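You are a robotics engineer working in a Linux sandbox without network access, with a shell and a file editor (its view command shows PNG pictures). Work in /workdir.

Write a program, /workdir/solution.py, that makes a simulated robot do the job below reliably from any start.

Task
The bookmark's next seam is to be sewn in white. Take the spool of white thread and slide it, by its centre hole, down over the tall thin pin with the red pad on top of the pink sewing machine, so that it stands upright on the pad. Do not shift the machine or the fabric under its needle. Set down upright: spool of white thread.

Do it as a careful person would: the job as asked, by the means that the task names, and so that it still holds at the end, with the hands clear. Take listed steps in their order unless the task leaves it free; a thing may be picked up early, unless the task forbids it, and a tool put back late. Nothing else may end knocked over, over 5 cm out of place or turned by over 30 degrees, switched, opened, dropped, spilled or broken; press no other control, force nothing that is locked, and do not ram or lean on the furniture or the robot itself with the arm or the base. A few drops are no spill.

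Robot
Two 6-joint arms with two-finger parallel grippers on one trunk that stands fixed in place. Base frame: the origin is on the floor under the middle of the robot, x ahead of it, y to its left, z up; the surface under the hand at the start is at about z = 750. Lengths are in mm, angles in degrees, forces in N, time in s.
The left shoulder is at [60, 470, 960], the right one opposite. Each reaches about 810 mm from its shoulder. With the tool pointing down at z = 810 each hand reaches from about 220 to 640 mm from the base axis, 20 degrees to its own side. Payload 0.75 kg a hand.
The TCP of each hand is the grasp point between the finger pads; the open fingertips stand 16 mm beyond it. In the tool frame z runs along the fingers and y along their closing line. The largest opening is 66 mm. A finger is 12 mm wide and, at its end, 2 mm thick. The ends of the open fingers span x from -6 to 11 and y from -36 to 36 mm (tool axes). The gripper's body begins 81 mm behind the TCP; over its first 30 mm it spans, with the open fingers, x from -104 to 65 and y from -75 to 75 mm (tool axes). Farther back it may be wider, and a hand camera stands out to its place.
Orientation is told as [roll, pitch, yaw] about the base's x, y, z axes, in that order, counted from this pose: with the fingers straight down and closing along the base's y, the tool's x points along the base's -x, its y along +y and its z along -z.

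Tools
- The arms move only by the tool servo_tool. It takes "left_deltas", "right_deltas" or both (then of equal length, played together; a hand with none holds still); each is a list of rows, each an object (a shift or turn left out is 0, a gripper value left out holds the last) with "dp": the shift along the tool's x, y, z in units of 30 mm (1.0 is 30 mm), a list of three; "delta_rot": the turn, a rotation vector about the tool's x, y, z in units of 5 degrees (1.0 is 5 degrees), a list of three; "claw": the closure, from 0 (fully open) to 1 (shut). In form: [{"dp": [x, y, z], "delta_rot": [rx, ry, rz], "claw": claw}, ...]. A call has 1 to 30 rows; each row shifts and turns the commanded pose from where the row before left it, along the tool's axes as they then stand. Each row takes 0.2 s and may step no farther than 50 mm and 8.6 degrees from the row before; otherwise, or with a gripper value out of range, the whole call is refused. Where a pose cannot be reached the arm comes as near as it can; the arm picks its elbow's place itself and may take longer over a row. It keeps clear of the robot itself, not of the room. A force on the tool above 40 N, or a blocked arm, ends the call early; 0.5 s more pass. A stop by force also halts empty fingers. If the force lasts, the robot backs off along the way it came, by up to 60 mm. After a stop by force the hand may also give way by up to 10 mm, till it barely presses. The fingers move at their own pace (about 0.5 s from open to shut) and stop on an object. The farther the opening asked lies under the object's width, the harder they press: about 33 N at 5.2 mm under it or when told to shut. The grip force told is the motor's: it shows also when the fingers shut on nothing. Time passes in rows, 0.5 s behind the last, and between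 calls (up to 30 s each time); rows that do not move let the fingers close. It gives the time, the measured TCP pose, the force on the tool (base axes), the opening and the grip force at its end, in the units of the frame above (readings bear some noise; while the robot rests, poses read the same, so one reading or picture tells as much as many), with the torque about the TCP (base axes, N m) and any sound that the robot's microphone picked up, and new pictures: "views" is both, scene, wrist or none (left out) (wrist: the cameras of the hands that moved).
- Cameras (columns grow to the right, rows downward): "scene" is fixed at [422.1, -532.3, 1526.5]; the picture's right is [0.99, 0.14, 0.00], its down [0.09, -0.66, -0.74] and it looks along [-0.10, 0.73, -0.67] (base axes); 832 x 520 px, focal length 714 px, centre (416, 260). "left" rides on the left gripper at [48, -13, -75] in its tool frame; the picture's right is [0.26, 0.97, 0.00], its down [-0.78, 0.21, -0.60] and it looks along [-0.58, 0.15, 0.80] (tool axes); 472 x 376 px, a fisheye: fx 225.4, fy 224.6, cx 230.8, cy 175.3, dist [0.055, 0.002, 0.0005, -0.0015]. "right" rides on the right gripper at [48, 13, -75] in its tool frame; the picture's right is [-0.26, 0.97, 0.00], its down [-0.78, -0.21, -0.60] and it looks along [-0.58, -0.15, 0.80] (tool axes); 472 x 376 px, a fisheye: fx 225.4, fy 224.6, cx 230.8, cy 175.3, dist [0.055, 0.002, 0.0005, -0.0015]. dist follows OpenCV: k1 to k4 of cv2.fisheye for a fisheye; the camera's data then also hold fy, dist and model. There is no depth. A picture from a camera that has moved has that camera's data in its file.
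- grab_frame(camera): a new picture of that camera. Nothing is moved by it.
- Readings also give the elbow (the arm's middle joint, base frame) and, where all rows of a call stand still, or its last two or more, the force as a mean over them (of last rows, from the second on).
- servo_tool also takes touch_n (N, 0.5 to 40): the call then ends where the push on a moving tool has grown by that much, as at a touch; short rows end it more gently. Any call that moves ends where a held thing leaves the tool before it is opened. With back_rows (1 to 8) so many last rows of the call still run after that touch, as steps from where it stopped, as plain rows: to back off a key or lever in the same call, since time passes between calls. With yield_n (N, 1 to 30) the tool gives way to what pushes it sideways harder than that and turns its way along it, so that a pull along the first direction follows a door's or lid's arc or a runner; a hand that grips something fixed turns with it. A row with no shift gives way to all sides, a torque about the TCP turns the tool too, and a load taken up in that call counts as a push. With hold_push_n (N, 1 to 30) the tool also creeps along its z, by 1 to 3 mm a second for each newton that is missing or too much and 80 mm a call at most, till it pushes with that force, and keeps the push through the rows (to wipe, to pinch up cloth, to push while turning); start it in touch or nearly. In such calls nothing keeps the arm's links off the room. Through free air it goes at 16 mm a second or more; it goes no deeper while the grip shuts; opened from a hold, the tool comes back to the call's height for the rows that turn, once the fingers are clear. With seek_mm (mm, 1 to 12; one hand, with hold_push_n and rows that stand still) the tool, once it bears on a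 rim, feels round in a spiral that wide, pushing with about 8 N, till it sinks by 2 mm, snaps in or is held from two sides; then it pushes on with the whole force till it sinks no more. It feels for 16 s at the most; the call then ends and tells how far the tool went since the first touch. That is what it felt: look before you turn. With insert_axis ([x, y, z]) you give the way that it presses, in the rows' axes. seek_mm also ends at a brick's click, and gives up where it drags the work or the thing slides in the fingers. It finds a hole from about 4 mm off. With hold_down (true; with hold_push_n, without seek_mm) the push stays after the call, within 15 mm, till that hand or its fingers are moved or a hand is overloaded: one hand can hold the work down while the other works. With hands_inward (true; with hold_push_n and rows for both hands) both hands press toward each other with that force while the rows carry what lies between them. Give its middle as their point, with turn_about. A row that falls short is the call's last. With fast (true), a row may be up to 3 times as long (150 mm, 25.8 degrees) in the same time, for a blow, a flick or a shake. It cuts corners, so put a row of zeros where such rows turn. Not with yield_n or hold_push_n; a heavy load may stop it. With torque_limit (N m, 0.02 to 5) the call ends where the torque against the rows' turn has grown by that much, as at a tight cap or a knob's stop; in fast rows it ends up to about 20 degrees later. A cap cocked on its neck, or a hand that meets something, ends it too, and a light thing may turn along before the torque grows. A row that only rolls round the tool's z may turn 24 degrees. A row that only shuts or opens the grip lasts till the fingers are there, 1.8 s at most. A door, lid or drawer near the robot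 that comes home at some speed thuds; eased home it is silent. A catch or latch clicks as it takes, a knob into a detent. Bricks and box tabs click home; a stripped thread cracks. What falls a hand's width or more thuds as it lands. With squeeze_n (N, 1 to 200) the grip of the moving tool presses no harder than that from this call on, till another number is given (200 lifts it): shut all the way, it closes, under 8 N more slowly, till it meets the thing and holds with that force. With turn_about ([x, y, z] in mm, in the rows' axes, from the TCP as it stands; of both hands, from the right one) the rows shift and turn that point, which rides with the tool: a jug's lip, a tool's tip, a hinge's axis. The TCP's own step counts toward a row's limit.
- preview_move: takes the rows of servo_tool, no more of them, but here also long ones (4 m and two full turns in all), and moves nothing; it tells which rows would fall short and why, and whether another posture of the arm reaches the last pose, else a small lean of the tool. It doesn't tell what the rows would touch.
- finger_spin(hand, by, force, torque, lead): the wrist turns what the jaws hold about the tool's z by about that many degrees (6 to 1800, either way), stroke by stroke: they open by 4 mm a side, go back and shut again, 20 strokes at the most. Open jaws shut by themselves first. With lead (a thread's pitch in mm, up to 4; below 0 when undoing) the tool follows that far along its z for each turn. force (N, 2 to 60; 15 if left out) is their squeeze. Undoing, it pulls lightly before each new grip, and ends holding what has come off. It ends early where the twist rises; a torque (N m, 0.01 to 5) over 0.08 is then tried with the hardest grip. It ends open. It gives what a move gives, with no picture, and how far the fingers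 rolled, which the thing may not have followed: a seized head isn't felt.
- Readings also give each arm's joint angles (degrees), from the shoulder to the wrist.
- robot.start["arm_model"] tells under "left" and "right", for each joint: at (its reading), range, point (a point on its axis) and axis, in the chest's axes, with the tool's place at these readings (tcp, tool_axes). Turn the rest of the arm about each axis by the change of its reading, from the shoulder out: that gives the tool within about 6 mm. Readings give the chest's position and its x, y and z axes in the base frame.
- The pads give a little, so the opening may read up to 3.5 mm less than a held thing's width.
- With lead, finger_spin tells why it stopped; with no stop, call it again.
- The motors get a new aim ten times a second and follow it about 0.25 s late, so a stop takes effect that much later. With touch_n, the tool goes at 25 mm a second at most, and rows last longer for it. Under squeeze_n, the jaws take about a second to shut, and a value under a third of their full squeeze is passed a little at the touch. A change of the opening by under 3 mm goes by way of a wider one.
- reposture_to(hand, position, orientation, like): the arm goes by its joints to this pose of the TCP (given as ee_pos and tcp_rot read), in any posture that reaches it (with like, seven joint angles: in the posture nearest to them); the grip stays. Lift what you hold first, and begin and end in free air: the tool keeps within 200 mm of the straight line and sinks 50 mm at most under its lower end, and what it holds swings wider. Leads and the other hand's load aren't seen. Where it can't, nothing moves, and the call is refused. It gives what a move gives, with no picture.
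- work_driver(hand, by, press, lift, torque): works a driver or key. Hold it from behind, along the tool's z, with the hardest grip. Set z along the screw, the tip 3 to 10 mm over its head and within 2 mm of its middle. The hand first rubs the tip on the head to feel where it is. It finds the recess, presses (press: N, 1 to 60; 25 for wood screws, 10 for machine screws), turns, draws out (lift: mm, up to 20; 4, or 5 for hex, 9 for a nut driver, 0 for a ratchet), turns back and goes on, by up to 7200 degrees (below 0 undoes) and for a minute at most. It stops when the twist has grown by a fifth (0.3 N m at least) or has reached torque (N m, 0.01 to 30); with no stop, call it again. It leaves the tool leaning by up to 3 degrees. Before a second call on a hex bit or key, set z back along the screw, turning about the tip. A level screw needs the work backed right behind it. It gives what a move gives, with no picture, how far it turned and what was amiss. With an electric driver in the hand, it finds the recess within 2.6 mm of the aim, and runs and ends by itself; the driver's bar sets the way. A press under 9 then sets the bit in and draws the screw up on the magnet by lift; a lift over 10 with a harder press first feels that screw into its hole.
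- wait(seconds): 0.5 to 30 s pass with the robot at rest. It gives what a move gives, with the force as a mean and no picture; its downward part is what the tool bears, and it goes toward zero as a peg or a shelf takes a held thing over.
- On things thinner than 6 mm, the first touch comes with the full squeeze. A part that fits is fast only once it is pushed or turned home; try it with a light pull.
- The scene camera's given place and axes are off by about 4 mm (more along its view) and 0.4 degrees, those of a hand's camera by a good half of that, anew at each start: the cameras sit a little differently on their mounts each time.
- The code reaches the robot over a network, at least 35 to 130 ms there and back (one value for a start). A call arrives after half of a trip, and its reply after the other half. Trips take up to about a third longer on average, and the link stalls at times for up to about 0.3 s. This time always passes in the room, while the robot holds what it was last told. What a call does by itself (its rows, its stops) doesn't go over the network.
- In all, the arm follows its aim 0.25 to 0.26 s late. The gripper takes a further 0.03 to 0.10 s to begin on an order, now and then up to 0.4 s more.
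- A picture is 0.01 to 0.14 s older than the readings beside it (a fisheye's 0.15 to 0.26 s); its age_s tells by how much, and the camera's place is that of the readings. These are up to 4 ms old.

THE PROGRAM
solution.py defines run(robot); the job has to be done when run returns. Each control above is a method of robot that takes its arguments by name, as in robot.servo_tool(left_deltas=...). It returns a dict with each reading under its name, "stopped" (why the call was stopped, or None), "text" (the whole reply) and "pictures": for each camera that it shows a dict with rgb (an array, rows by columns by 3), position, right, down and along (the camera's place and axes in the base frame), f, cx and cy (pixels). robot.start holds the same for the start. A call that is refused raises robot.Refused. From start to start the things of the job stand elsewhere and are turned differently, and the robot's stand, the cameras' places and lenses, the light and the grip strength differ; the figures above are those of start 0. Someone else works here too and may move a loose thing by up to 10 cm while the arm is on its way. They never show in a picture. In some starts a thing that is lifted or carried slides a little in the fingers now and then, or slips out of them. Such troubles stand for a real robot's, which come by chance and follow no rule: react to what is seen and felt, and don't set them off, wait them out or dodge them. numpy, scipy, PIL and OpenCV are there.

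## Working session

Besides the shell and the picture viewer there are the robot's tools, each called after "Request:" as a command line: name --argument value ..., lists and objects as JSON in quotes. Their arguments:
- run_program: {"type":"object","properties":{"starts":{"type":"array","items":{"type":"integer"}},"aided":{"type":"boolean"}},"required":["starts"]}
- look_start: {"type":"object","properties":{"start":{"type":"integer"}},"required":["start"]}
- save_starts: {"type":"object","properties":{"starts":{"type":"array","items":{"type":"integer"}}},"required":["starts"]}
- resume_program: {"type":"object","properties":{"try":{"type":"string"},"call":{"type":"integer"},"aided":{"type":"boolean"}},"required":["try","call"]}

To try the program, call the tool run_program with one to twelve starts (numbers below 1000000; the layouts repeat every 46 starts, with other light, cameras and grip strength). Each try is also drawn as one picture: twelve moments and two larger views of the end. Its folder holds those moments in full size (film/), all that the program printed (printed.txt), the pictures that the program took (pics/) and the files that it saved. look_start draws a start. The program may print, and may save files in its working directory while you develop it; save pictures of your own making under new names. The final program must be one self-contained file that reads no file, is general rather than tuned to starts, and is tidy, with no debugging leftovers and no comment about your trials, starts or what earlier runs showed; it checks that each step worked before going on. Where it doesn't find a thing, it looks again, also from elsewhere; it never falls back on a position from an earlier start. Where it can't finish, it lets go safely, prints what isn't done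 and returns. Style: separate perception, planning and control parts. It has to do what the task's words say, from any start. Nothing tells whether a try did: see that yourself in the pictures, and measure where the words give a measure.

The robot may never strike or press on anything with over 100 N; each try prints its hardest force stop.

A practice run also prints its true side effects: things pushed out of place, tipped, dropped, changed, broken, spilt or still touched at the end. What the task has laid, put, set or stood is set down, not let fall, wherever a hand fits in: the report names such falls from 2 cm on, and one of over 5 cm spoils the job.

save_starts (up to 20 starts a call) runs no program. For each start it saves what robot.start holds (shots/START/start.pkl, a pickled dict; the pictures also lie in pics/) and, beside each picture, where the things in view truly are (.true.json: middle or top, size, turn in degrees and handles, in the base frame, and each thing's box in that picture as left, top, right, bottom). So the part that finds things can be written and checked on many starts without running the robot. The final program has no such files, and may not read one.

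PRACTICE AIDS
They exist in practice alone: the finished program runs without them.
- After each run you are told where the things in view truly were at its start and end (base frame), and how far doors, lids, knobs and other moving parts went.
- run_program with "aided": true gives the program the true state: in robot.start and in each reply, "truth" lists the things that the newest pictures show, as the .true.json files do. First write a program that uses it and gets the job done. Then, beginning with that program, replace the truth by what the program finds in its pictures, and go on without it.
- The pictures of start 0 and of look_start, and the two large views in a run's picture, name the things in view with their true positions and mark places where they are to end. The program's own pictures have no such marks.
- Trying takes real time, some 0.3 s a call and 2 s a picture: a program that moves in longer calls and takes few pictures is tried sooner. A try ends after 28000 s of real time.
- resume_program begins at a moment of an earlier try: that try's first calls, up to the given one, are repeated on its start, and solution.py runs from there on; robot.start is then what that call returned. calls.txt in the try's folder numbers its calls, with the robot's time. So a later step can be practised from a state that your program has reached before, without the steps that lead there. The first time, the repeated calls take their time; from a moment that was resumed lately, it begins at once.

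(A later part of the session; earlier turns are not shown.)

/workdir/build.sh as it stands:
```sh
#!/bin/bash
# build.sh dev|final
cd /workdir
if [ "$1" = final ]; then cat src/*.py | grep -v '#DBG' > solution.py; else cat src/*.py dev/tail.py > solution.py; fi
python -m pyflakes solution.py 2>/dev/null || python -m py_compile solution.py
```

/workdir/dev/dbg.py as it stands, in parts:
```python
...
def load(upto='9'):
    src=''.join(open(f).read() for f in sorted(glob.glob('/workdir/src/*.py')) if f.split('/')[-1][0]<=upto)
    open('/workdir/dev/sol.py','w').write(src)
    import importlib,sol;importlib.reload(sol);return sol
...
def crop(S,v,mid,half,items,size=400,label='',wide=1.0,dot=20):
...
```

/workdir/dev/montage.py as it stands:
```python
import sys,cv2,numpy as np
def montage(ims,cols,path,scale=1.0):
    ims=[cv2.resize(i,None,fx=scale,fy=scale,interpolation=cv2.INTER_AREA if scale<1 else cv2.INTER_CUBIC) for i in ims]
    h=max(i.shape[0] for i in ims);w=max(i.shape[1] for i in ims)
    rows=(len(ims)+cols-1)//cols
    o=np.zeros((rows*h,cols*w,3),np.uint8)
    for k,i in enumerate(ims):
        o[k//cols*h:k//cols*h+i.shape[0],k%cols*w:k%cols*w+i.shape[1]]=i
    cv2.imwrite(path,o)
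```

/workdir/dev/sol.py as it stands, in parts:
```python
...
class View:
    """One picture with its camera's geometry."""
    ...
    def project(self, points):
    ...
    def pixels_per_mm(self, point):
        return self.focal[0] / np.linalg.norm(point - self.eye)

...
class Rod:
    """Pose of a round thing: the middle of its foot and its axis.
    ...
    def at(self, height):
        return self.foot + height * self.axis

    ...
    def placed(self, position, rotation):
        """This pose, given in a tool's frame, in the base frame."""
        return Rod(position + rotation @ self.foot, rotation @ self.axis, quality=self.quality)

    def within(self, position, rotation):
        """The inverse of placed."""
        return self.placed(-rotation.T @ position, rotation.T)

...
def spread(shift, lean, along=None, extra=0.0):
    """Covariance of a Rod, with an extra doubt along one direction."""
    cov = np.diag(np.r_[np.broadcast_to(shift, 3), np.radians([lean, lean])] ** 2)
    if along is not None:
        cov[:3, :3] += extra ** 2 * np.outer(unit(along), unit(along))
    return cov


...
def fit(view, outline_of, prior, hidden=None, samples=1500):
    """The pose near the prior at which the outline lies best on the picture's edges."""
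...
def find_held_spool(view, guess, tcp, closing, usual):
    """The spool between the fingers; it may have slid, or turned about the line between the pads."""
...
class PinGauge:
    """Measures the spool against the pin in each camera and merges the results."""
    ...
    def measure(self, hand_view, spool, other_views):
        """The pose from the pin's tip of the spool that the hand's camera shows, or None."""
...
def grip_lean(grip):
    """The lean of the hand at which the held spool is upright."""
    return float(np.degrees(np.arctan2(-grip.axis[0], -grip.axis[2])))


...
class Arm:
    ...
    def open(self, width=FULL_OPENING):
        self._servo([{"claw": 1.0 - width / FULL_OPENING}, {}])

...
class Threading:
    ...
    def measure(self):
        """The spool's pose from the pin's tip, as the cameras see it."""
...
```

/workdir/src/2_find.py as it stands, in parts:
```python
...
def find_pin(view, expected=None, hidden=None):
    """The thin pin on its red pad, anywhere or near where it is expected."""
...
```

View /workdir/runs/023_start1015/film.png

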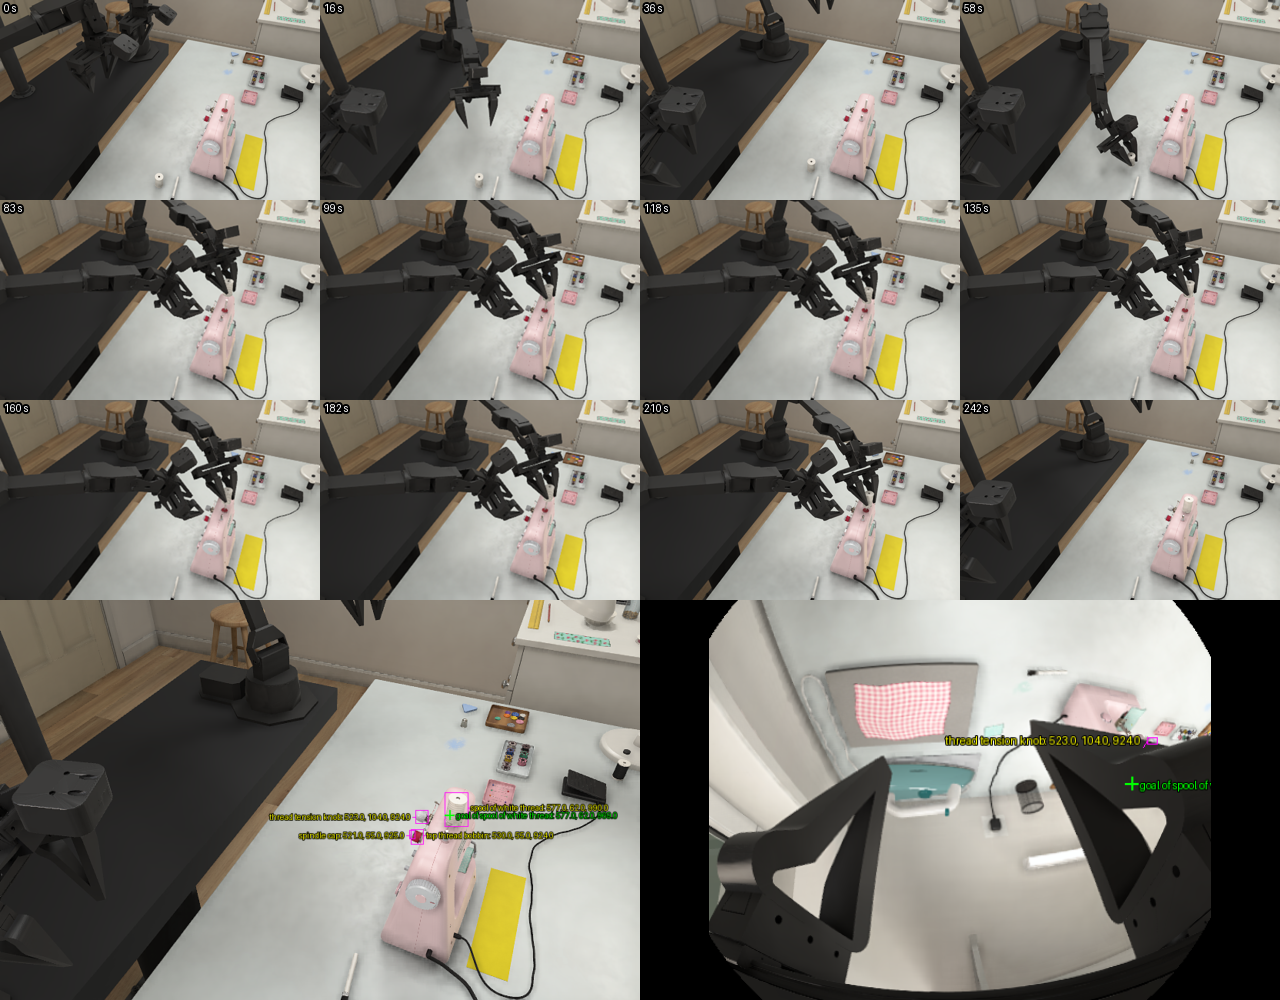

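```bash
cd /workdir; ls runs/023_start1015 runs/023_start1015/pics | head -30; cut -c1-170 runs/023_start1015/calls.txt | sed -n 1,12p; cat dev/tail.py; cat dev/show.sh; grep -n DBG src/*.py
```

```text
runs/023_start1015:
calls.txt
film
film.png
pics
printed.txt
solution.py

runs/023_start1015/pics:
000_left.json
000_left.png
000_right.json
000_right.png
000_scene.json
000_scene.png
003_scene.json
003_scene.png
004_scene.json
004_scene.png
005_scene.json
005_scene.png
012_left.json
012_left.png
015_left.json
015_left.png
024_scene.json
024_scene.png
025_scene.json
025_scene.png
032_left.json
1 3.0 s reposture_to
2 4.6 s reposture_to
3 4.7 s grab_frame
4 6.1 s grab_frame
5 7.7 s grab_frame
6 9.5 s servo_tool
7 9.7 s preview_move
8 16.3 s servo_tool
9 16.4 s preview_move
10 18.2 s servo_tool
11 18.3 s grab_frame
12 18.9 s preview_move
import pickle as _pk, sys as _sys, time as _time
np.set_printoptions(suppress=True,precision=2,linewidth=220)
_LOG=[];_OUT=open('out.txt','w',buffering=1);_T=[0,0];_TRUTH=[None,None]
def note(tag,rod,**k):
    s=f'[{_T[1]}|{_T[0]:.0f}] {tag}'
    if tag=='arm':
        a=k['arm'];r=k['reply']
        s+=f" {a.name} p{a.position} q{a.joints} err{a.joints-a.aim} F{r[a.name+'_wrist_force']} w{a.opening} {r['stopped'] or ''}"
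        k={}
    if rod is not None:
        s+=f' {rod.foot} lean{np.degrees(rod.axis[:2])}'
        if rod.cov is not None: s+=f' sd{np.sqrt(np.diag(rod.cov))*[1,1,1,57,57]}'
    for n,v in k.items():
        if isinstance(v,Rod): s+=f' {n}.q={v.quality:.2f}'
        elif isinstance(v,float): s+=f' {n}={v:.2f}'
        elif n!='view': s+=f' {n}={v}'
    if tag in('fused','held','near','look') and _TRUTH[0]: s+=f' TRUE {_TRUTH[0]}'
    _OUT.write(s+'\n')
    d=lambda r:None if r is None else (r.foot,r.axis,r.cov,r.quality)
    _LOG.append({'tag':tag,'call':_T[1],'rod':d(rod),'truth':_TRUTH[0],'pic':getattr(k.get('view'),'_pic',None),**{n:d(k[n]) for n in('pin','spool') if n in k}})
_vi=View.__init__
def _vinit(self,p): _vi(self,p);self._pic=p
View.__init__=_vinit
class _Proxy:
    def __init__(s,r):
        s._r=r;s.start=r.start;s.Refused=r.Refused;s.old=[]
        if globals().get('REPLAY'):
            s.old=_pk.load(open(f'/workdir/runs/{REPLAY[0]}/log.pkl','rb'))['rec'][:REPLAY[1]+1];s.start=s.old[0][2]
        s.rec=[('start',{},s.start)]
    def __getattr__(s,n):
        def f(**k):
            try:
                if _T[1]+1<len(s.old):
                    o=s.old[_T[1]+1];assert o[0]==n,(o[0],n,_T[1]);r=o[2]
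                    if isinstance(r,str): raise s.Refused(r)
                else: r=getattr(s._r,n)(**k)
            except s.Refused as e: _OUT.write(f'REFUSED {n} {e}\n');s.rec.append((n,k,str(e)));_T[1]+=1;raise
            _T[0]=r.get('t',_T[0]);_T[1]+=1;s.rec.append((n,k,r))
            for t in r.get('truth') or []:
                if t['name']=='spool of white thread': _TRUTH[0]=(t['centre'],t['tilt'])
                if t['name']=='sewing machine' and _TRUTH[1]!=(t['centre'],t['yaw'],t['tilt']): _TRUTH[1]=(t['centre'],t['yaw'],t['tilt']);_OUT.write(f'MACHINE {_TRUTH[1]}\n')
            return r
        return f
_run=run
def run(robot):
    p=_Proxy(robot);t0=_time.time()
    try: _run(p)
    finally:
        _pk.dump({'log':_LOG,'rec':p.rec},open('log.pkl','wb'));_OUT.write(f'real {_time.time()-t0:.0f}s cpu {_time.process_time():.0f}s\n')
#!/bin/bash
# compact log view
grep -v -e ' arm ' -e ' near ' -e ' search ' -e ' look ' -e ' grasp ' /workdir/runs/$1/out.txt | sed -e 's/ sd\[[^]]*\]//' -e 's/  */ /g' -e 's/\[ /[/g' -e 's/|[0-9]*\]/]/' | cut -c1-${2:-130}
src/2_find.py:223:    note("  score", best[1], score=float(best[0]))  #DBG
src/2_find.py:250:    note("on pad", spool, spool=spool, view=view, miss=float(miss), red=float(red))  #DBG
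src/2b_gauge.py:91:    note("  scene" if view.dist is None else "  watch", seen, pin=pin, spool=spool, view=view, chi=mismatch(offset, seen))  #DBG
src/2b_gauge.py:123:            note("  pic " + name, None, view=view)  #DBG
src/2b_gauge.py:136:        note("  hand", offset, pin=pin, spool=spool, view=hand_view)  #DBG
src/2b_gauge.py:153:        note("fused", offset, pushed=self.pushed[:2])  #DBG
src/5_arm.py:37:        note("arm", None, arm=self, reply=reply)  #DBG
src/6_hold.py:25:        note("near", spool, spool=spool, view=view, miss=grasp.position(spool) - arm.position)  #DBG
src/6_hold.py:66:        note("held", spool, spool=spool, view=view, grip=self.grip.foot, lean=grip_lean(self.grip))  #DBG
src/6_hold.py:84:            note("    lower", None, way=start - self.spool().foot, load=float(self.load()))  #DBG
src/6_hold.py:130:        note("lean error", None, e=np.degrees(offset.axis - wanted)[:2], wanted=np.degrees(wanted[:2]))  #DBG
src/6_hold.py:154:        note("    steer", None, off=self.offset().foot, load=float(self.hold.load()))  #DBG
src/6_hold.py:189:        note("down", self.offset(), load=float(self.hold.load()))  #DBG
src/7_job.py:68:        note("room", pin, pin=pin, view=view, heading=self.room.heading)  #DBG
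src/7_job.py:94:            note("search", spool, spool=spool, view=view)  #DBG
src/7_job.py:103:        note("grasp", spool, grasp=grasp)  #DBG
src/7_job.py:113:        note("look", spool, spool=spool, view=view)  #DBG
src/7_job.py:128:        note("relay", None, above=above, spots=[(round(c, 1), s[:2].round()) for c, s in spots])  #DBG
src/7_job.py:200:                note("SETBACK " + str(trouble), None)  #DBG
```

```bash
cd /workdir; ./build.sh dev; awk '{print $1,$2,$4}' runs/023_start1015/calls.txt | sed -n 24,202p | awk '{printf "%s:%s:%s ", $1,$2,substr($3,1,1)}'
```

```text
24:37.8:p 25:44.4:s 26:44.5:p 27:47.1:s 28:47.2:g 29:47.6:p 30:49.4:s 31:49.5:g 32:49.9:p 33:51.7:s 34:51.8:g 35:52.2:p 36:53.8:s 37:53.9:g 38:55.7:s 39:55.8:p 40:57.8:s 41:57.9:g 42:58.3:g 43:59.7:p 44:65.5:s 45:65.7:g 46:68.6:p 47:73.4:s 48:73.5:g 49:75.7:g 50:75.8:g 51:77.9:p 52:80.5:s 53:80.6:g 54:82.8:g 55:83.0:g 56:84.1:p 57:85.3:s 58:85.4:g 59:87.7:g 60:87.8:g 61:89.8:s 62:90.9:s 63:91.9:s 64:92.9:s 65:93.9:s 66:94.9:s 67:95.9:s 68:96.9:s 69:97.0:g 70:99.3:g 71:99.5:g 72:101.5:s 73:102.5:s 74:103.5:s 75:104.5:s 76:105.5:s 77:106.5:s 78:107.6:s 79:108.6:s 80:109.6:s 81:110.6:s 82:111.6:s 83:112.6:s 84:113.6:s 85:114.7:s 86:115.7:s 87:116.7:s 88:117.7:s 89:118.7:s 90:118.8:g 91:121.2:g 92:121.3:g 93:123.2:s 94:124.4:s 95:124.6:p 96:127.6:s 97:127.7:g 98:129.8:g 99:130.0:g 100:131.1:p 101:132.5:s 102:132.6:g 103:134.8:g 104:134.9:g 105:137.2:s 106:138.2:s 107:139.2:s 108:140.2:s 109:141.2:s 110:141.3:g 111:143.4:g 112:143.5:g 113:145.5:s 114:146.5:s 115:147.5:s 116:148.5:s 117:149.6:s 118:150.6:s 119:151.6:s 120:152.6:s 121:153.6:s 122:154.6:s 123:155.6:s 124:156.6:s 125:157.7:s 126:157.7:g 127:159.9:g 128:160.0:g 129:161.9:s 130:163.1:s 131:163.2:p 132:166.0:s 133:166.1:g 134:168.2:g 135:168.3:g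 136:169.3:p 137:170.5:s 138:170.6:g 139:172.8:g 140:172.9:g 141:175.2:s 142:176.2:s 143:177.2:s 144:178.2:s 145:179.2:s 146:180.2:s 147:181.2:s 148:182.2:s 149:182.3:g 150:183.9:g 151:184.1:g 152:186.0:s 153:187.0:s 154:188.0:s 155:189.1:s 156:190.1:s 157:191.1:s 158:192.1:s 159:193.3:s 160:194.3:s 161:195.3:s 162:196.3:s 163:197.4:s 164:198.4:s 165:198.5:g 166:200.6:g 167:200.7:g 168:202.6:s 169:203.6:s 170:204.6:s 171:205.7:s 172:206.7:s 173:207.7:s 174:207.8:g 175:209.9:g 176:210.0:g 177:211.9:s 178:212.9:s 179:213.9:s 180:214.9:s 181:215.9:s 182:216.9:s 183:218.0:s 184:219.0:s 185:220.0:s 186:221.0:s 187:222.0:s 188:223.0:s 189:224.0:s 190:225.1:s 191:226.1:s 192:226.2:g 193:227.4:s 194:228.6:s 195:228.7:p 196:231.7:s 197:231.8:g 198:232.1:p 199:236.9:s 200:237.0:p 201:241.6:s 202:241.7:g 
```

Request:
run_program --starts '[1015,1017]' --aided true

```text
start 1015: the program ran to its end; ended at 117 s after 108 calls; force stops 0; side effects: none; picture: runs/024_start1015/film.png
truly, at the start (base frame, mm): spool of white thread middle [438.0, -116.0, 771.0], turned 120.0 degrees; spool pin top [572.0, 60.0, 969.0], turned -90.0 degrees; thread tension knob middle [516.0, 100.0, 924.0], turned to 135.0 degrees (shut 0.0, open 270.0); spindle cap middle [517.0, 51.0, 925.0], turned -90.0 degrees; top thread bobbin middle [525.0, 51.0, 924.0], turned -90.0 degrees; sewing light button middle [535.0, 8.0, 930.0], slid to -0.0 (shut 0.0, open 2.0); bobbin winder spindle middle [572.0, 18.0, 974.0], turned to -0.0 degrees (shut 0.0, open 360.0); speed switch middle [528.0, -1.0, 905.0], slid to 0.0 (shut 0.0, open 10.0); handwheel middle [566.0, -43.0, 908.0], turned to -0.0 degrees (shut 0.0, open 360.0); start and stop button middle [521.0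, 0.0, 854.0], slid to -0.0 (shut 0.0, open 2.0); sewing machine middle [564.0, 79.0, 879.0], turned -90.0 degrees; bobbin cover middle [535.0, 130.0, 802.0], slid to 0.0 (shut 0.0, open 34.0); lint brush middle [491.0, -116.0, 754.0], turned -82.0 degrees; presser foot middle [575.0, 129.0, 820.0], slid to 0.5 (shut 0.0, open 7.0); presser foot lever middle [608.0, 127.0, 859.0], turned to -0.0 degrees (shut 0.0, open 75.0); dotted fabric piece middle [561.0, 164.0, 802.0], its own corners [[517.0, 205.0, 795.0], [517.0, 123.0, 804.0], [605.0, 123.0, 804.0], [605.0, 204.0, 790.0]], 96% lying open
truly, at the end (base frame, mm): spool of white thread middle [572.0, 59.0, 990.0], turned 131.0 degrees; spool pin top [572.0, 60.0, 969.0], turned -90.0 degrees; thread take-up lever middle [538.0, 117.0, 942.0], turned to 0.2 degrees (shut 0.0, open 60.0); thread tension knob middle [516.0, 100.0, 924.0], turned to 135.0 degrees (shut 0.0, open 270.0); spindle cap middle [517.0, 51.0, 925.0], turned -90.0 degrees; top thread bobbin middle [525.0, 51.0, 924.0], turned -90.0 degrees
truly, parts that move: thread tension knob turns from 0 (shut) to 270 (open) degrees: 135 at the start, 135 to 135 on the way, 135 at the end; sewing light button slides from 0 (shut) to 2 (open) mm: -0 at the start, -0 to -0 on the way, -0 at the end; bobbin winder spindle turns from 0 (shut) to 360 (open) degrees: -0 at the start, -0 to -0 on the way, -0 at the end; speed switch slides from 0 (shut) to 10 (open) mm: 0 at the start, 0 to 0 on the way, 0 at the end; handwheel turns from 0 (shut) to 360 (open) degrees: -0 at the start, -0 to -0 on the way, -0 at the end; start and stop button slides from 0 (shut) to 2 (open) mm: -0 at the start, -0 to -0 on the way, -0 at the end; bobbin cover slides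 from 0 (shut) to 34 (open) mm: 0 at the start, 0 to 0 on the way, 0 at the end; presser foot slides from 0 (shut) to 7 (open) mm: 0.5 at the start, 0.5 to 0.5 on the way, 0.5 at the end
Done: the spool of white thread stands on the pad, over the pin.

start 1017: the program ran to its end; ended at 115 s after 105 calls; force stops 0; side effects: none; picture: runs/024_start1017/film.png
truly, at the start (base frame, mm): spool of white thread middle [392.0, -92.0, 771.0], turned 54.0 degrees; spool pin top [522.0, 10.0, 969.0], turned -90.0 degrees; thread tension knob middle [466.0, 50.0, 924.0], turned to 135.0 degrees (shut 0.0, open 270.0); spindle cap middle [467.0, 1.0, 925.0], turned -90.0 degrees; top thread bobbin middle [475.0, 1.0, 924.0], turned -90.0 degrees; bobbin winder spindle middle [522.0, -32.0, 974.0], turned to -0.0 degrees (shut 0.0, open 360.0); handwheel middle [516.0, -93.0, 908.0], turned to -0.0 degrees (shut 0.0, open 360.0); bobbin cover middle [484.0, 80.0, 802.0], slid to 0.0 (shut 0.0, open 34.0); lint brush middle [441.0, -166.0, 754.0], turned -82.0 degrees; sewing machine middle [514.0, 29.0, 879.0], turned -90.0 degrees; presser foot lever middle [558.0, 77.0, 859.0], turned to -0.0 degrees (shut 0.0, open 75.0); presser foot middle [525.0, 79.0, 820.0], slid to 0.5 (shut 0.0, open 7.0); dotted fabric piece middle [511.0, 114.0, 802.0], its own corners [[467.0, 155.0, 795.0], [467.0, 73.0, 804.0], [555.0, 73.0, 804.0], [554.0, 154.0, 790.0]], 96% lying open; floral fabric piece middle [512.0, 115.0, 800.0], its own corners [[468.0, 154.0, 788.0], [468.0, 74.0, 803.0], [556.0, 74.0, 803.0], [556.0, 155.0, 789.0]], 98% lying open
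truly, at the end (base frame, mm): spool of white thread middle [521.0, 10.0, 990.0], turned 62.0 degrees; spool pin top [522.0, 10.0, 969.0], turned -90.0 degrees; thread take-up lever middle [488.0, 68.0, 941.0], turned to 0.4 degrees (shut 0.0, open 60.0); handwheel middle [516.0, -93.0, 908.0], turned to 0.0 degrees (shut 0.0, open 360.0); thread tension knob middle [466.0, 50.0, 924.0], turned to 135.0 degrees (shut 0.0, open 270.0); sewing light button middle [485.0, -42.0, 930.0], slid to -0.0 (shut 0.0, open 2.0); speed switch middle [478.0, -51.0, 905.0], slid to 0.0 (shut 0.0, open 10.0); bobbin winder spindle middle [522.0, -32.0, 974.0], turned to 0.0 degrees (shut 0.0, open 360.0); checked cotton middle [545.0, -475.0, 764.0], its own corners [[462.0, -372.0, 768.0], [459.0, -566.0, 763.0], [616.0, -573.0, 763.0], [619.0, -379.0, 764.0]], 100% lying open; wool pressing mat middle [540.0, -470.0, 756.0], turned -90.0 degrees; lint brush middle [441.0, -166.0, 754.0], turned -82.0 degrees; start and stop button middle [471.0, -50.0, 854.0], slid to -0.0 (shut 0.0, open 2.0); spindle cap middle [467.0, 1.0, 925.0], turned -90.0 degrees; pin dish middle [580.0, 380.0, 756.0], turned -90.0 degrees; top thread bobbin middle [475.0, 1.0, 924.0], turned -90.0 degrees
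truly, parts that move: thread tension knob turns from 0 (shut) to 270 (open) degrees: 135 at the start, 135 to 135 on the way, 135 at the end; bobbin winder spindle turns from 0 (shut) to 360 (open) degrees: -0 at the start, -0 to -0 on the way, 0 at the end; handwheel turns from 0 (shut) to 360 (open) degrees: -0 at the start, -0 to -0 on the way, 0 at the end; bobbin cover slides from 0 (shut) to 34 (open) mm: 0 at the start, 0 to 0 on the way, 0 at the end; presser foot lever turns from 0 (shut) to 75 (open) degrees: -0 at the start, -0 to -0 on the way, -0 at the end; presser foot slides from 0 (shut) to 7 (open) mm: 0.5 at the start, 0.5 to 0.6 on the way, 0.6 at the end; speed switch slides from 0 (shut) to 10 (open) mm: 0 at the start, 0 to 0 on the way, 0 at the end; sewing light button slides from 0 (shut) to 2 (open) mm: -0 at the start, -0 to -0 on the way, -0 at the end
Done: the spool of white thread stands on the pad, over the pin.
```

```bash
cd /workdir; ls runs/023_start1015/pics | grep png | tr '\n' ' '; cat runs/023_start1015/pics/069_left.json 2>/dev/null | head -c 900; echo; cat dev/dbg.py | head -60
```

```text
000_left.png 000_right.png 000_scene.png 003_scene.png 004_scene.png 005_scene.png 012_left.png 015_left.png 024_scene.png 025_scene.png 032_left.png 036_left.png 039_left.png 042_left.png 047_left.png 048_scene.png 052_left.png 056_left.png 057_right.png 058_scene.png 061_left.png 062_right.png 064_scene.png 067_left.png 068_right.png 069_scene.png 079_left.png 080_right.png 082_scene.png 104_left.png 105_right.png 106_scene.png 111_left.png 113_right.png 114_scene.png 117_left.png 118_right.png 119_scene.png 125_left.png 126_right.png 128_scene.png 143_left.png 144_right.png 146_scene.png 151_left.png 152_right.png 153_scene.png 156_left.png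 157_right.png 158_scene.png 168_left.png 169_right.png 170_scene.png 185_left.png 186_right.png 187_scene.png 194_left.png 195_right.png 196_scene.png 213_left.png 218_left.png 224_scene.png 
import sys,glob,pickle,time,json
sys.path.insert(0,'/workdir/dev')
from montage import montage
import numpy as np,cv2
np.set_printoptions(suppress=True,precision=2,linewidth=200)
def load(upto='9'):
    src=''.join(open(f).read() for f in sorted(glob.glob('/workdir/src/*.py')) if f.split('/')[-1][0]<=upto)
    open('/workdir/dev/sol.py','w').write(src)
    import importlib,sol;importlib.reload(sol);return sol
def overlay(S,view,items,size=520,half=None,label=''):
    cs=[S.Contours(view,o(r,view)) for o,r in items]
    P=np.concatenate([c.pixels.reshape(-1,2) for c in cs])
    if len(P)==0: return np.zeros((size,size,3),np.uint8)
    mid=(P.min(0)+P.max(0))/2;half=half or max((P.max(0)-P.min(0)).max()/2+8,20)
    k=size/(2*half);sg=-1 if view.dist is not None else 1
    M=np.array([[sg*k,0,size/2-sg*k*mid[0]],[0,sg*k,size/2-sg*k*mid[1]]])
    im=cv2.warpAffine(view.rgb[:,:,::-1].astype(np.uint8),M,(size,size),flags=cv2.INTER_CUBIC)
    for c in cs:
        for seg,kind in zip(c.pixels,c.kind):
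            for p in seg[::2]@M[:,:2].T+M[:,2]:
                cv2.circle(im,(int(p[0]*16),int(p[1]*16)),18,[(0,200,0),(0,200,255),(255,255,0),(255,0,255)][kind],-1,cv2.LINE_AA,4)
    cv2.putText(im,label,(4,16),0,0.5,(0,0,255),1,cv2.LINE_AA)
    return im
def crop(S,v,mid,half,items,size=400,label='',wide=1.0,dot=20):
    k=size/(2*half);sg=-1 if v.dist is not None else 1;W=int(size*wide)
    M=np.array([[sg*k,0,W/2-sg*k*mid[0]],[0,sg*k,size/2-sg*k*mid[1]]])
    im=cv2.warpAffine(v.rgb[:,:,::-1].astype(np.uint8),M,(W,size),flags=cv2.INTER_CUBIC)
    for o,r in items:
        c=S.Contours(v,o(r,v))
        for seg,kind in zip(c.pixels,c.kind):
            for p in seg[::2]@M[:,:2].T+M[:,2]:
                cv2.circle(im,(int(p[0]*16),int(p[1]*16)),dot,[(0,200,0),(0,200,255),(255,255,0),(255,0,255),(255,0,0)][kind],-1,cv2.LINE_AA,4)
    for i,l in enumerate(label.split('\n')): cv2.putText(im,l,(4,16+16*i),0,0.45,(0,0,255),1,cv2.LINE_AA)
    return im
```

```bash
cd /workdir; cat runs/023_start1015/pics/079_left.json | head -c 700; echo; cat > dev/z1.py <<'E'
from dbg import *
import re
S=load()
run=sys.argv[1];pad=np.array(eval(sys.argv[2]),float);lo,hi=int(sys.argv[3]),int(sys.argv[4])
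def pic(f):
    j=json.load(open(f[:-4]+'.json'));j=j.get('camera',j) if isinstance(j.get('camera'),dict) else j
    j['rgb']=cv2.imread(f)[:,:,::-1].copy();return j
fs=[f for f in sorted(glob.glob(f'/workdir/runs/{run}/pics/*.png')) if lo<=int(f.split('/')[-1][:3])<=hi]
rows={'left':[],'right':[],'scene':[]}
for f in fs:
    n=f.split('_')[-1][:-4];v=S.View(pic(f))
    mid=v.project(pad+35*S.UP);half=62*v.pixels_per_mm(pad)
    rows[n].append(crop(S,v,mid,half,[],260,f.split('/')[-1]))
W=max(len(r) for r in rows.values())
im=np.vstack([np.hstack(r+[np.zeros((260,260,3),np.uint8)]*(W-len(r))) for r in rows.values()])
cv2.imwrite('/workdir/view/z1.png',im)
E
cd dev; python z1.py 023_start1015 "[572,60,969]" 56 146
```

```text
{"position": [493.1, 98.0, 1044.9], "right": [0.5111, 0.8477, -0.1414], "down": [0.0981, 0.106, 0.9896], "along": [0.8538, -0.5197, -0.0289], "f": 225.4, "cx": 230.8, "cy": 175.3, "fy": 224.6, "dist": [0.055, 0.002, 0.0005, -0.0015], "model": "fisheye", "age_s": 0.174}
```

View /workdir/view/z1.png

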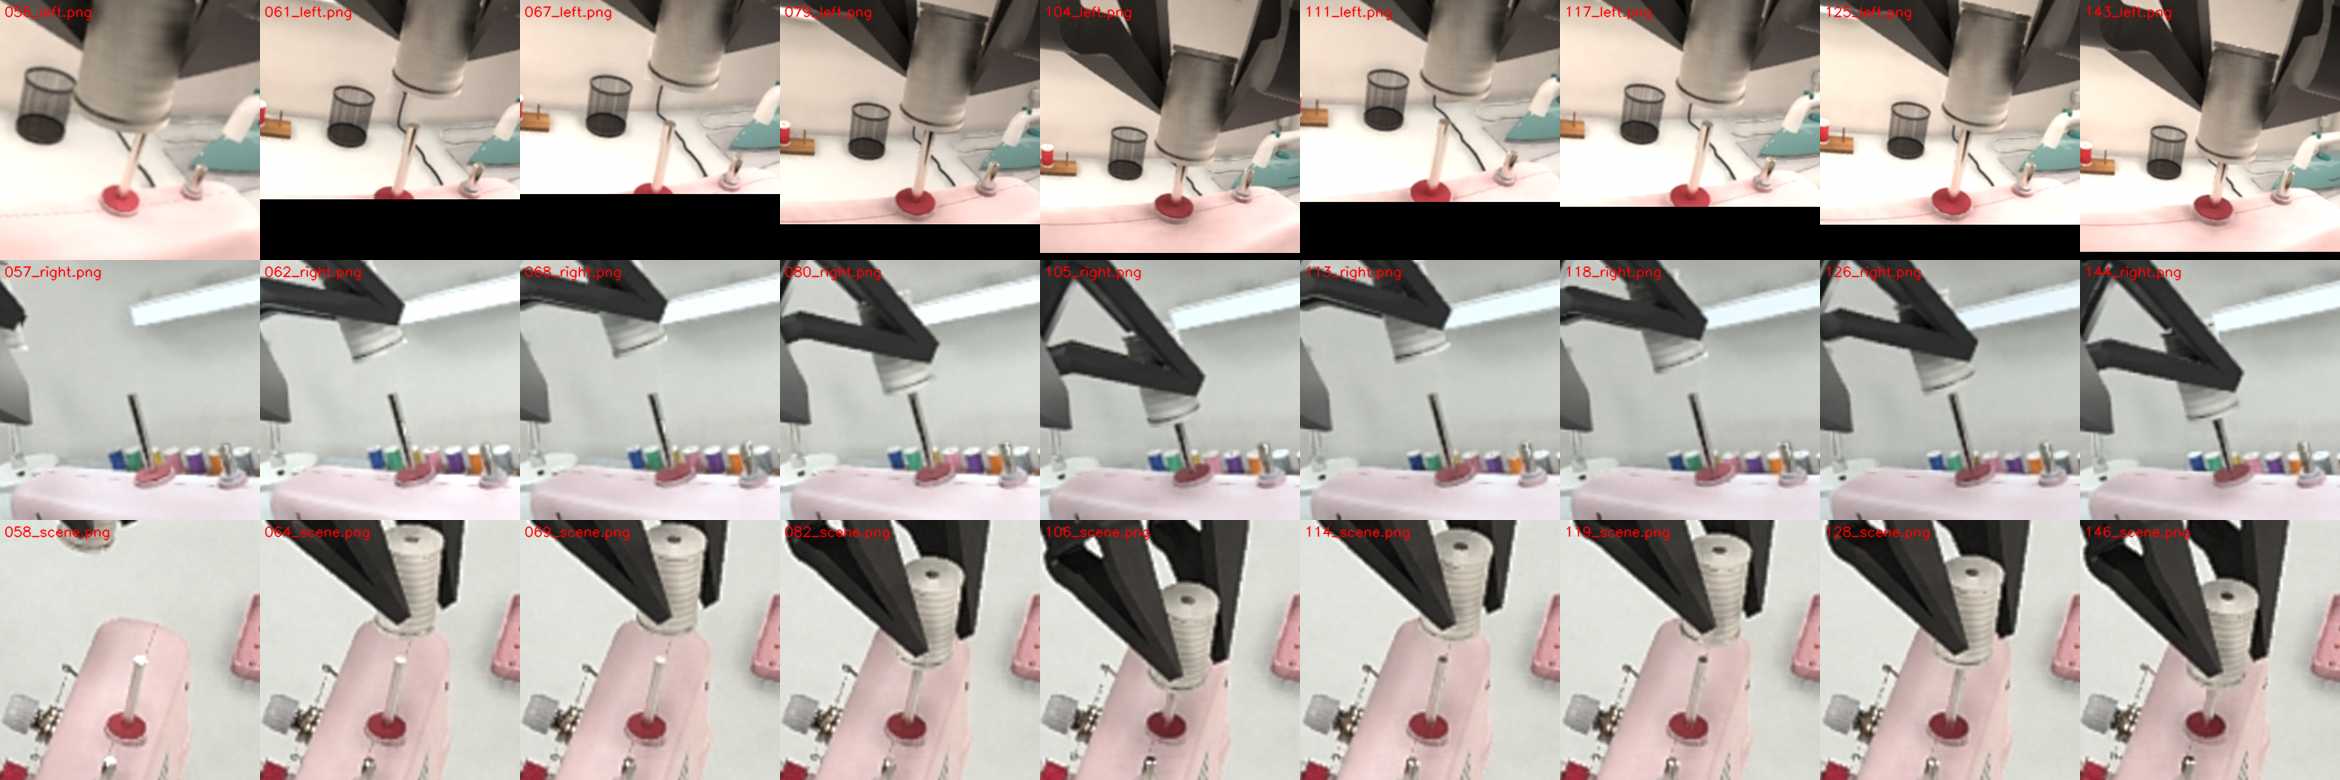

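```bash
cd /workdir; cat > dev/z2.py <<'E'
from dbg import *
S=load()
run=sys.argv[1];hand=sys.argv[2];lo,hi=int(sys.argv[3]),int(sys.argv[4])
def pic(f):
    j=json.load(open(f[:-4]+'.json'));j['rgb']=cv2.imread(f)[:,:,::-1].copy();return j
fs=sorted(glob.glob(f'/workdir/runs/{run}/pics/*.png'))
num=lambda f:int(f.split('/')[-1][:3]);cam=lambda f:f.split('_')[-1][:-4]
SH=[]
def note(tag,rod,**k):
    s=tag
    if rod is not None:
        s+=f' {rod.foot} lean{np.degrees(rod.axis[:2])}'
    for n,v in k.items():
        if isinstance(v,S.Rod): s+=f' {n}.q={v.quality:.2f}'+(f' {v.foot} {np.degrees(v.axis[:2])}' if n=='pin' else '')
        elif isinstance(v,float): s+=f' {n}={v:.2f}'
        elif n!='view': s+=f' {n}={v}'
    if 'pic' not in tag: print(s)
    if 'pin' in k and 'spool' in k: SH[-1][tag.strip()]=crop(S,k['view'],k['view'].project(k['pin'].at(30)),48*k['view'].pixels_per_mm(k['pin'].foot),[(S.pin_outline,k['pin']),(S.spool_outline,k['spool'])],330,SH[-1]['n'],dot=14)
S.note=note
sp=S.find_pin(S.View(pic([f for f in fs if cam(f)=='scene'][1])));print('scene pin',sp.foot,sp.quality)
m=1 if hand=='left' else -1
A=np.array([[0.26*m,0.97,0],[-0.78,0.21*m,-0.6],[-0.58,0.15*m,0.8]]);u,_,vt=np.linalg.svd(A);A=u@vt
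def tool(v):
    R=v.axes.T@A;return v.eye-R@[48,-13*m,-75],R
g=S.PinGauge(sp.foot,sp);grip=None
for i,f in enumerate(fs):
    if lo<=num(f)<=hi and cam(f)==hand and i+2<len(fs) and cam(fs[i+1])!='scene' and cam(fs[i+1])!=hand:
        v=S.View(pic(f));p,R=tool(v)
        if grip is None:
            s=max((S.fit(v,S.spool_outline,S.Rod(p-26*S.UP,cov=S.spread(k,5.))) for k in(2.,4.,6.)),key=lambda r:r.quality);grip=s.within(p,R);uq=s.quality
        s=S.find_held_spool(v,grip.placed(p,R),p,R[:,1],uq);grip=s.within(p,R)
        print('==',num(f),'tcp',p,'grip',grip.foot,round(S.grip_lean(grip),1),round(s.quality,2))
        SH.append({'n':str(num(f))})
        g.measure(v,s,{'watch':S.View(pic(fs[i+1])),'scene':S.View(pic(fs[i+2]))})
sel=[int(x) for x in sys.argv[5].split(',')] if len(sys.argv)>5 else None
cols=[np.vstack([d.get(k,np.zeros((330,330,3),np.uint8)) for k in('hand','watch','scene')]) for d in SH if sel is None or int(d['n']) in sel]
cv2.imwrite('/workdir/view/z2.png',np.hstack(cols))
E
cd dev; python z2.py 023_start1015 left 56 200 79,104,125,143,168,185
```

```text
scene pin [577.97  51.75 967.52] 0.6740298283824413
== 56 tcp [ 534.14   89.25 1063.33] grip [20.96  0.43 17.82] 49.7 0.49
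  hand [-41.88  40.25  42.33] lean[ 6.11 -1.01] pin.q=0.64 [582.34  49.41 957.4 ] [-4.94 -0.02] spool.q=0.49
  watch [-43.29  40.4   36.38] lean[0.98 3.03] pin.q=0.37 [566.85  53.87 963.82] [ 2.47 -2.77] spool.q=0.22 chi=10.38
  scene [-38.61  39.07  30.61] lean[2.77 0.68] pin.q=0.67 [577.95  51.82 967.49] [-0.16  0.02] spool.q=0.63 chi=13.06
  watch [-40.37  38.71  28.74] lean[ 2.91 -0.28] pin.q=0.37 [566.85  53.87 963.82] [ 2.47 -2.77] spool.q=0.22 chi=13.53
fused [-38.27  37.39  32.07] lean[3.17 0.44] pushed=[-0.03  0.04]
== 61 tcp [ 565.4    51.84 1052.46] grip [20.64  0.18 17.81] 48.2 0.52
  hand [ 0.47 -0.12 18.93] lean[-3.48  5.42] pin.q=0.54 [572.7   52.63 966.68] [-4.35 -2.02] spool.q=0.52
  watch [-5.07  2.93 21.04] lean[-9.85  9.46] pin.q=0.44 [567.12  53.77 964.03] [ 2.51 -2.83] spool.q=0.44 chi=11.89
  scene [-1.73  5.88 16.14] lean[-5.56  4.27] pin.q=0.59 [577.87  51.77 967.43] [-0.22 -0.02] spool.q=0.57 chi=2.62
  watch [ 2.88  5.88 19.03] lean[-4.84  6.67] pin.q=0.44 [567.12  53.77 964.03] [ 2.51 -2.83] spool.q=0.18 chi=2.85
fused [-1.34  0.91 19.29] lean[-5.41  6.37] pushed=[-0.09 -0.08]
== 67 tcp [ 567.31   50.91 1054.21] grip [20.6   0.13 17.78] 47.8 0.51
  hand [ 1.04 -1.98 20.17] lean[-3.55  2.1 ] pin.q=0.61 [573.12  53.92 967.09] [-3.76 -1.11] spool.q=0.51
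  watch [-4.19  3.21 22.68] lean[-9.41  5.92] pin.q=0.44 [567.16  53.75 964.07] [ 2.53 -2.84] spool.q=0.41 chi=11.89
  scene [-0.89  4.6  18.62] lean[-4.9   1.03] pin.q=0.60 [577.86  51.78 967.46] [-0.25 -0.01] spool.q=0.60 chi=1.66
  watch [ 1.63  0.5  22.39] lean[-4.93  2.62] pin.q=0.44 [567.16  53.75 964.07] [ 2.53 -2.84] spool.q=0.13 chi=0.38
fused [-0.47 -1.12 22.37] lean[-4.81  2.76] pushed=[-0.11 -0.03]
== 79 tcp [ 569.52   51.09 1037.33] grip [20.58  0.11 17.72] 47.5 0.5
  hand [-1.03  0.14  6.16] lean[-2.44 -0.27] pin.q=0.54 [575.64  51.61 964.26] [-3.63 -0.06] spool.q=0.50
  watch [-1.24  3.61  5.  ] lean[-7.53  4.87] pin.q=0.43 [566.96  53.64 964.43] [ 2.59 -2.88] spool.q=0.42 chi=11.15
  scene [0.12 6.57 0.19] lean[-3.61 -0.99] pin.q=0.64 [577.95  51.77 967.5 ] [-0.22  0.05] spool.q=0.57 chi=1.05
  watch [-6.02 -2.36  4.82] lean[-2.59  1.28] pin.q=0.43 [566.96  53.64 964.43] [ 2.59 -2.88] spool.q=0.20 chi=39.37
fused [ 0.66 -0.86  5.54] lean[-3.49  0.26] pushed=[-0.02 -0.  ]
== 104 tcp [ 569.27   51.89 1022.52] grip [20.56  0.06 17.79] 47.2 0.51
  hand [-1.2   1.04 -9.74] lean[-0.99  0.04] pin.q=0.59 [573.78  52.53 965.25] [-3.58 -1.19] spool.q=0.51
  watch [ -1.3    5.52 -10.91] lean[-5.73  4.38] pin.q=0.50 [568.3   52.88 965.93] [ 2.44 -2.76] spool.q=0.41 chi=15.95
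  scene [ -0.72   2.75 -11.53] lean[-1.8  -0.99] pin.q=0.67 [577.91  52.14 967.76] [-0.11  0.06] spool.q=0.56 chi=106.90
fused [-4.11  2.85 -9.88] lean[-5.89  3.29] pushed=[-0.08  0.67]
== 111 tcp [ 570.38   51.41 1050.26] grip [20.58  0.1  17.82] 47.1 0.51
  hand [ 0.26 -0.62 16.75] lean[-1.59  1.02] pin.q=0.63 [574.98  55.02 966.48] [-3.34 -2.01] spool.q=0.51
  watch [-2.21  3.74 19.48] lean[-6.75  4.78] pin.q=0.35 [567.09  54.12 964.1 ] [ 2.41 -2.75] spool.q=0.37 chi=9.31
  scene [-0.33  5.56 15.66] lean[-2.54 -0.42] pin.q=0.61 [578.68  52.01 967.61] [-0.19 -0.01] spool.q=0.57 chi=2.24
  watch [ 2.53  4.68 19.41] lean[-2.14  1.32] pin.q=0.35 [567.09  54.12 964.1 ] [ 2.41 -2.75] spool.q=0.17 chi=13.51
fused [ 0.06 -0.5  19.58] lean[-2.49  1.49] pushed=[0.7  0.37]
== 117 tcp [ 569.95   54.14 1047.1 ] grip [20.57  0.09 17.85] 47.1 0.51
  hand [ 1.24  2.02 14.09] lean[-2.61  3.24] pin.q=0.60 [574.57  54.09 965.88] [-3.78 -2.1 ] spool.q=0.51
  watch [-1.79  3.47 15.38] lean[-8.06  6.76] pin.q=0.35 [566.02  55.27 964.18] [ 2.36 -2.59] spool.q=0.37 chi=8.36
  scene [ 0.15  6.57 11.69] lean[-3.94  2.08] pin.q=0.61 [578.7   52.01 967.6 ] [-0.18 -0.02] spool.q=0.57 chi=1.40
  watch [-1.13  4.43 13.43] lean[-5.28  5.18] pin.q=0.35 [566.02  55.27 964.18] [ 2.36 -2.59] spool.q=0.30 chi=28.06
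fused [-0.81  3.74 13.25] lean[-4.12  4.69] pushed=[0.72 0.36]
== 125 tcp [ 568.86   51.09 1037.84] grip [20.54  0.08 17.85] 47.1 0.53
  hand [-2.71 -0.93  7.22] lean[-2.31  1.2 ] pin.q=0.53 [576.72  52.5  963.76] [-3.69 -0.41] spool.q=0.53
  watch [-0.84  1.18  6.06] lean[-7.82  5.52] pin.q=0.35 [566.02  55.33 964.19] [ 2.34 -2.61] spool.q=0.42 chi=9.00
  scene [-0.91  4.28  1.64] lean[-3.32  0.62] pin.q=0.60 [578.69  52.02 967.69] [-0.21  0.06] spool.q=0.57 chi=0.92
  watch [2.38 0.71 6.53] lean[-3.02  1.93] pin.q=0.35 [566.02  55.33 964.19] [ 2.34 -2.61] spool.q=0.20 chi=1.90
fused [-0.43 -2.26  6.37] lean[-3.23  1.67] pushed=[0.7  0.47]
== 143 tcp [ 568.46   52.33 1023.98] grip [20.6   0.04 17.84] 47.1 0.5
  hand [-1.97  0.7  -7.45] lean[-1.24  0.22] pin.q=0.57 [573.74  52.39 964.4 ] [-3.35 -0.3 ] spool.q=0.50
  watch [-2.89  3.41 -8.39] lean[-6.34  5.04] pin.q=0.40 [568.02  53.11 965.77] [ 2.45 -2.83] spool.q=0.47 chi=15.22
  scene [-0.62  1.62 -9.17] lean[-2.13 -0.08] pin.q=0.61 [577.49  52.19 967.85] [-0.15  0.06] spool.q=0.55 chi=123.60
fused [-4.28  2.15 -7.75] lean[-6.62  3.73] pushed=[-0.52  0.82]
== 151 tcp [ 568.53   52.15 1051.54] grip [20.53  0.07 17.92] 47.0 0.5
  hand [-1.68 -0.06 18.53] lean[-1.16  1.48] pin.q=0.61 [575.09  54.87 966.04] [-3.38 -1.9 ] spool.q=0.50
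  watch [ 1.29  7.95 18.46] lean[-5.3   4.38] pin.q=0.34 [566.1   55.23 964.06] [ 2.38 -2.59] spool.q=0.41 chi=9.53
  scene [-2.12  4.81 18.17] lean[-2.12  0.05] pin.q=0.63 [578.6   52.   967.61] [-0.19 -0.01] spool.q=0.58 chi=2.05
  watch [-6.25 -0.93 20.07] lean[-5.17  5.  ] pin.q=0.34 [566.1   55.23 964.06] [ 2.38 -2.59] spool.q=0.29 chi=49.31
fused [-1.81  0.02 21.15] lean[-2.08  1.95] pushed=[0.62 0.35]
== 156 tcp [ 569.77   54.92 1050.9 ] grip [20.54  0.06 17.96] 47.1 0.5
  hand [ 1.82  2.01 17.38] lean[-2.95  2.77] pin.q=0.59 [574.03  54.58 966.31] [-3.62 -1.69] spool.q=0.50
  watch [ 0.9   7.87 17.98] lean[-7.77  6.67] pin.q=0.34 [566.13  55.17 964.23] [ 2.38 -2.6 ] spool.q=0.39 chi=9.98
  scene [-0.26  7.91 15.83] lean[-3.8   1.49] pin.q=0.58 [578.69  51.99 967.61] [-0.14 -0.01] spool.q=0.57 chi=1.14
  watch [-0.88  6.79 17.25] lean[-3.98  4.45] pin.q=0.34 [566.13  55.17 964.23] [ 2.38 -2.6 ] spool.q=0.28 chi=36.00
fused [ 0.11  3.09 18.94] lean[-3.76  3.16] pushed=[0.71 0.34]
== 168 tcp [ 571.89   51.43 1035.91] grip [20.58  0.05 17.95] 47.2 0.54
  hand [ 0.59 -0.77  5.07] lean[-2.93  0.59] pin.q=0.57 [576.28  52.4  963.67] [-3.35  0.  ] spool.q=0.54
  watch [-0.52  2.49  4.66] lean[-8.54  5.23] pin.q=0.39 [567.17  53.76 964.31] [ 2.53 -2.88] spool.q=0.42 chi=10.65
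  scene [2.01 3.06 1.3 ] lean[-3.84  0.29] pin.q=0.62 [578.68  52.01 967.68] [-0.18  0.06] spool.q=0.59 chi=0.60
  watch [1.5  0.53 4.96] lean[-2.82  1.97] pin.q=0.39 [567.17  53.76 964.31] [ 2.53 -2.88] spool.q=0.21 chi=19.53
fused [ 2.33 -1.81  4.83] lean[-3.75  1.04] pushed=[0.69 0.44]
== 185 tcp [ 570.84   52.24 1024.3 ] grip [20.56  0.03 17.94] 47.1 0.49
  hand [-1.25  0.51 -7.25] lean[-1.57  0.06] pin.q=0.58 [575.59  52.3  964.44] [-3.27 -0.09] spool.q=0.49
  watch [ 0.88  1.4  -8.65] lean[-7.33  3.42] pin.q=0.39 [566.    55.46 964.35] [ 2.47 -2.76] spool.q=0.47 chi=8.96
  scene [  0.63   3.97 -11.46] lean[-3.51  0.47] pin.q=0.64 [578.88  52.1  967.6 ] [-0.13  0.06] spool.q=0.56 chi=31.39
fused [-0.63  0.14 -8.13] lean[-6.58  3.19] pushed=[0.9  0.45]
== 194 tcp [ 573.96   51.59 1014.15] grip [20.59  0.03 17.74] 46.8 0.53
  hand [ -0.17   0.75 -18.22] lean[-1.68  1.41] pin.q=0.58 [576.69  52.25 965.27] [-3.1  -1.59] spool.q=0.53
  watch [  1.92   5.54 -20.61] lean[-4.16  7.19] pin.q=0.49 [569.98  51.48 966.87] [ 2.47 -2.84] spool.q=0.46 chi=20.61
  scene [  1.42  -9.89 -11.95] lean[-2.11  0.98] pin.q=0.74 [581.34  52.49 967.99] [-0.07  0.02] spool.q=0.57 chi=89.63
fused [ -1.96   1.92 -18.89] lean[-6.03  4.61] pushed=[3.33 1.27]
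```

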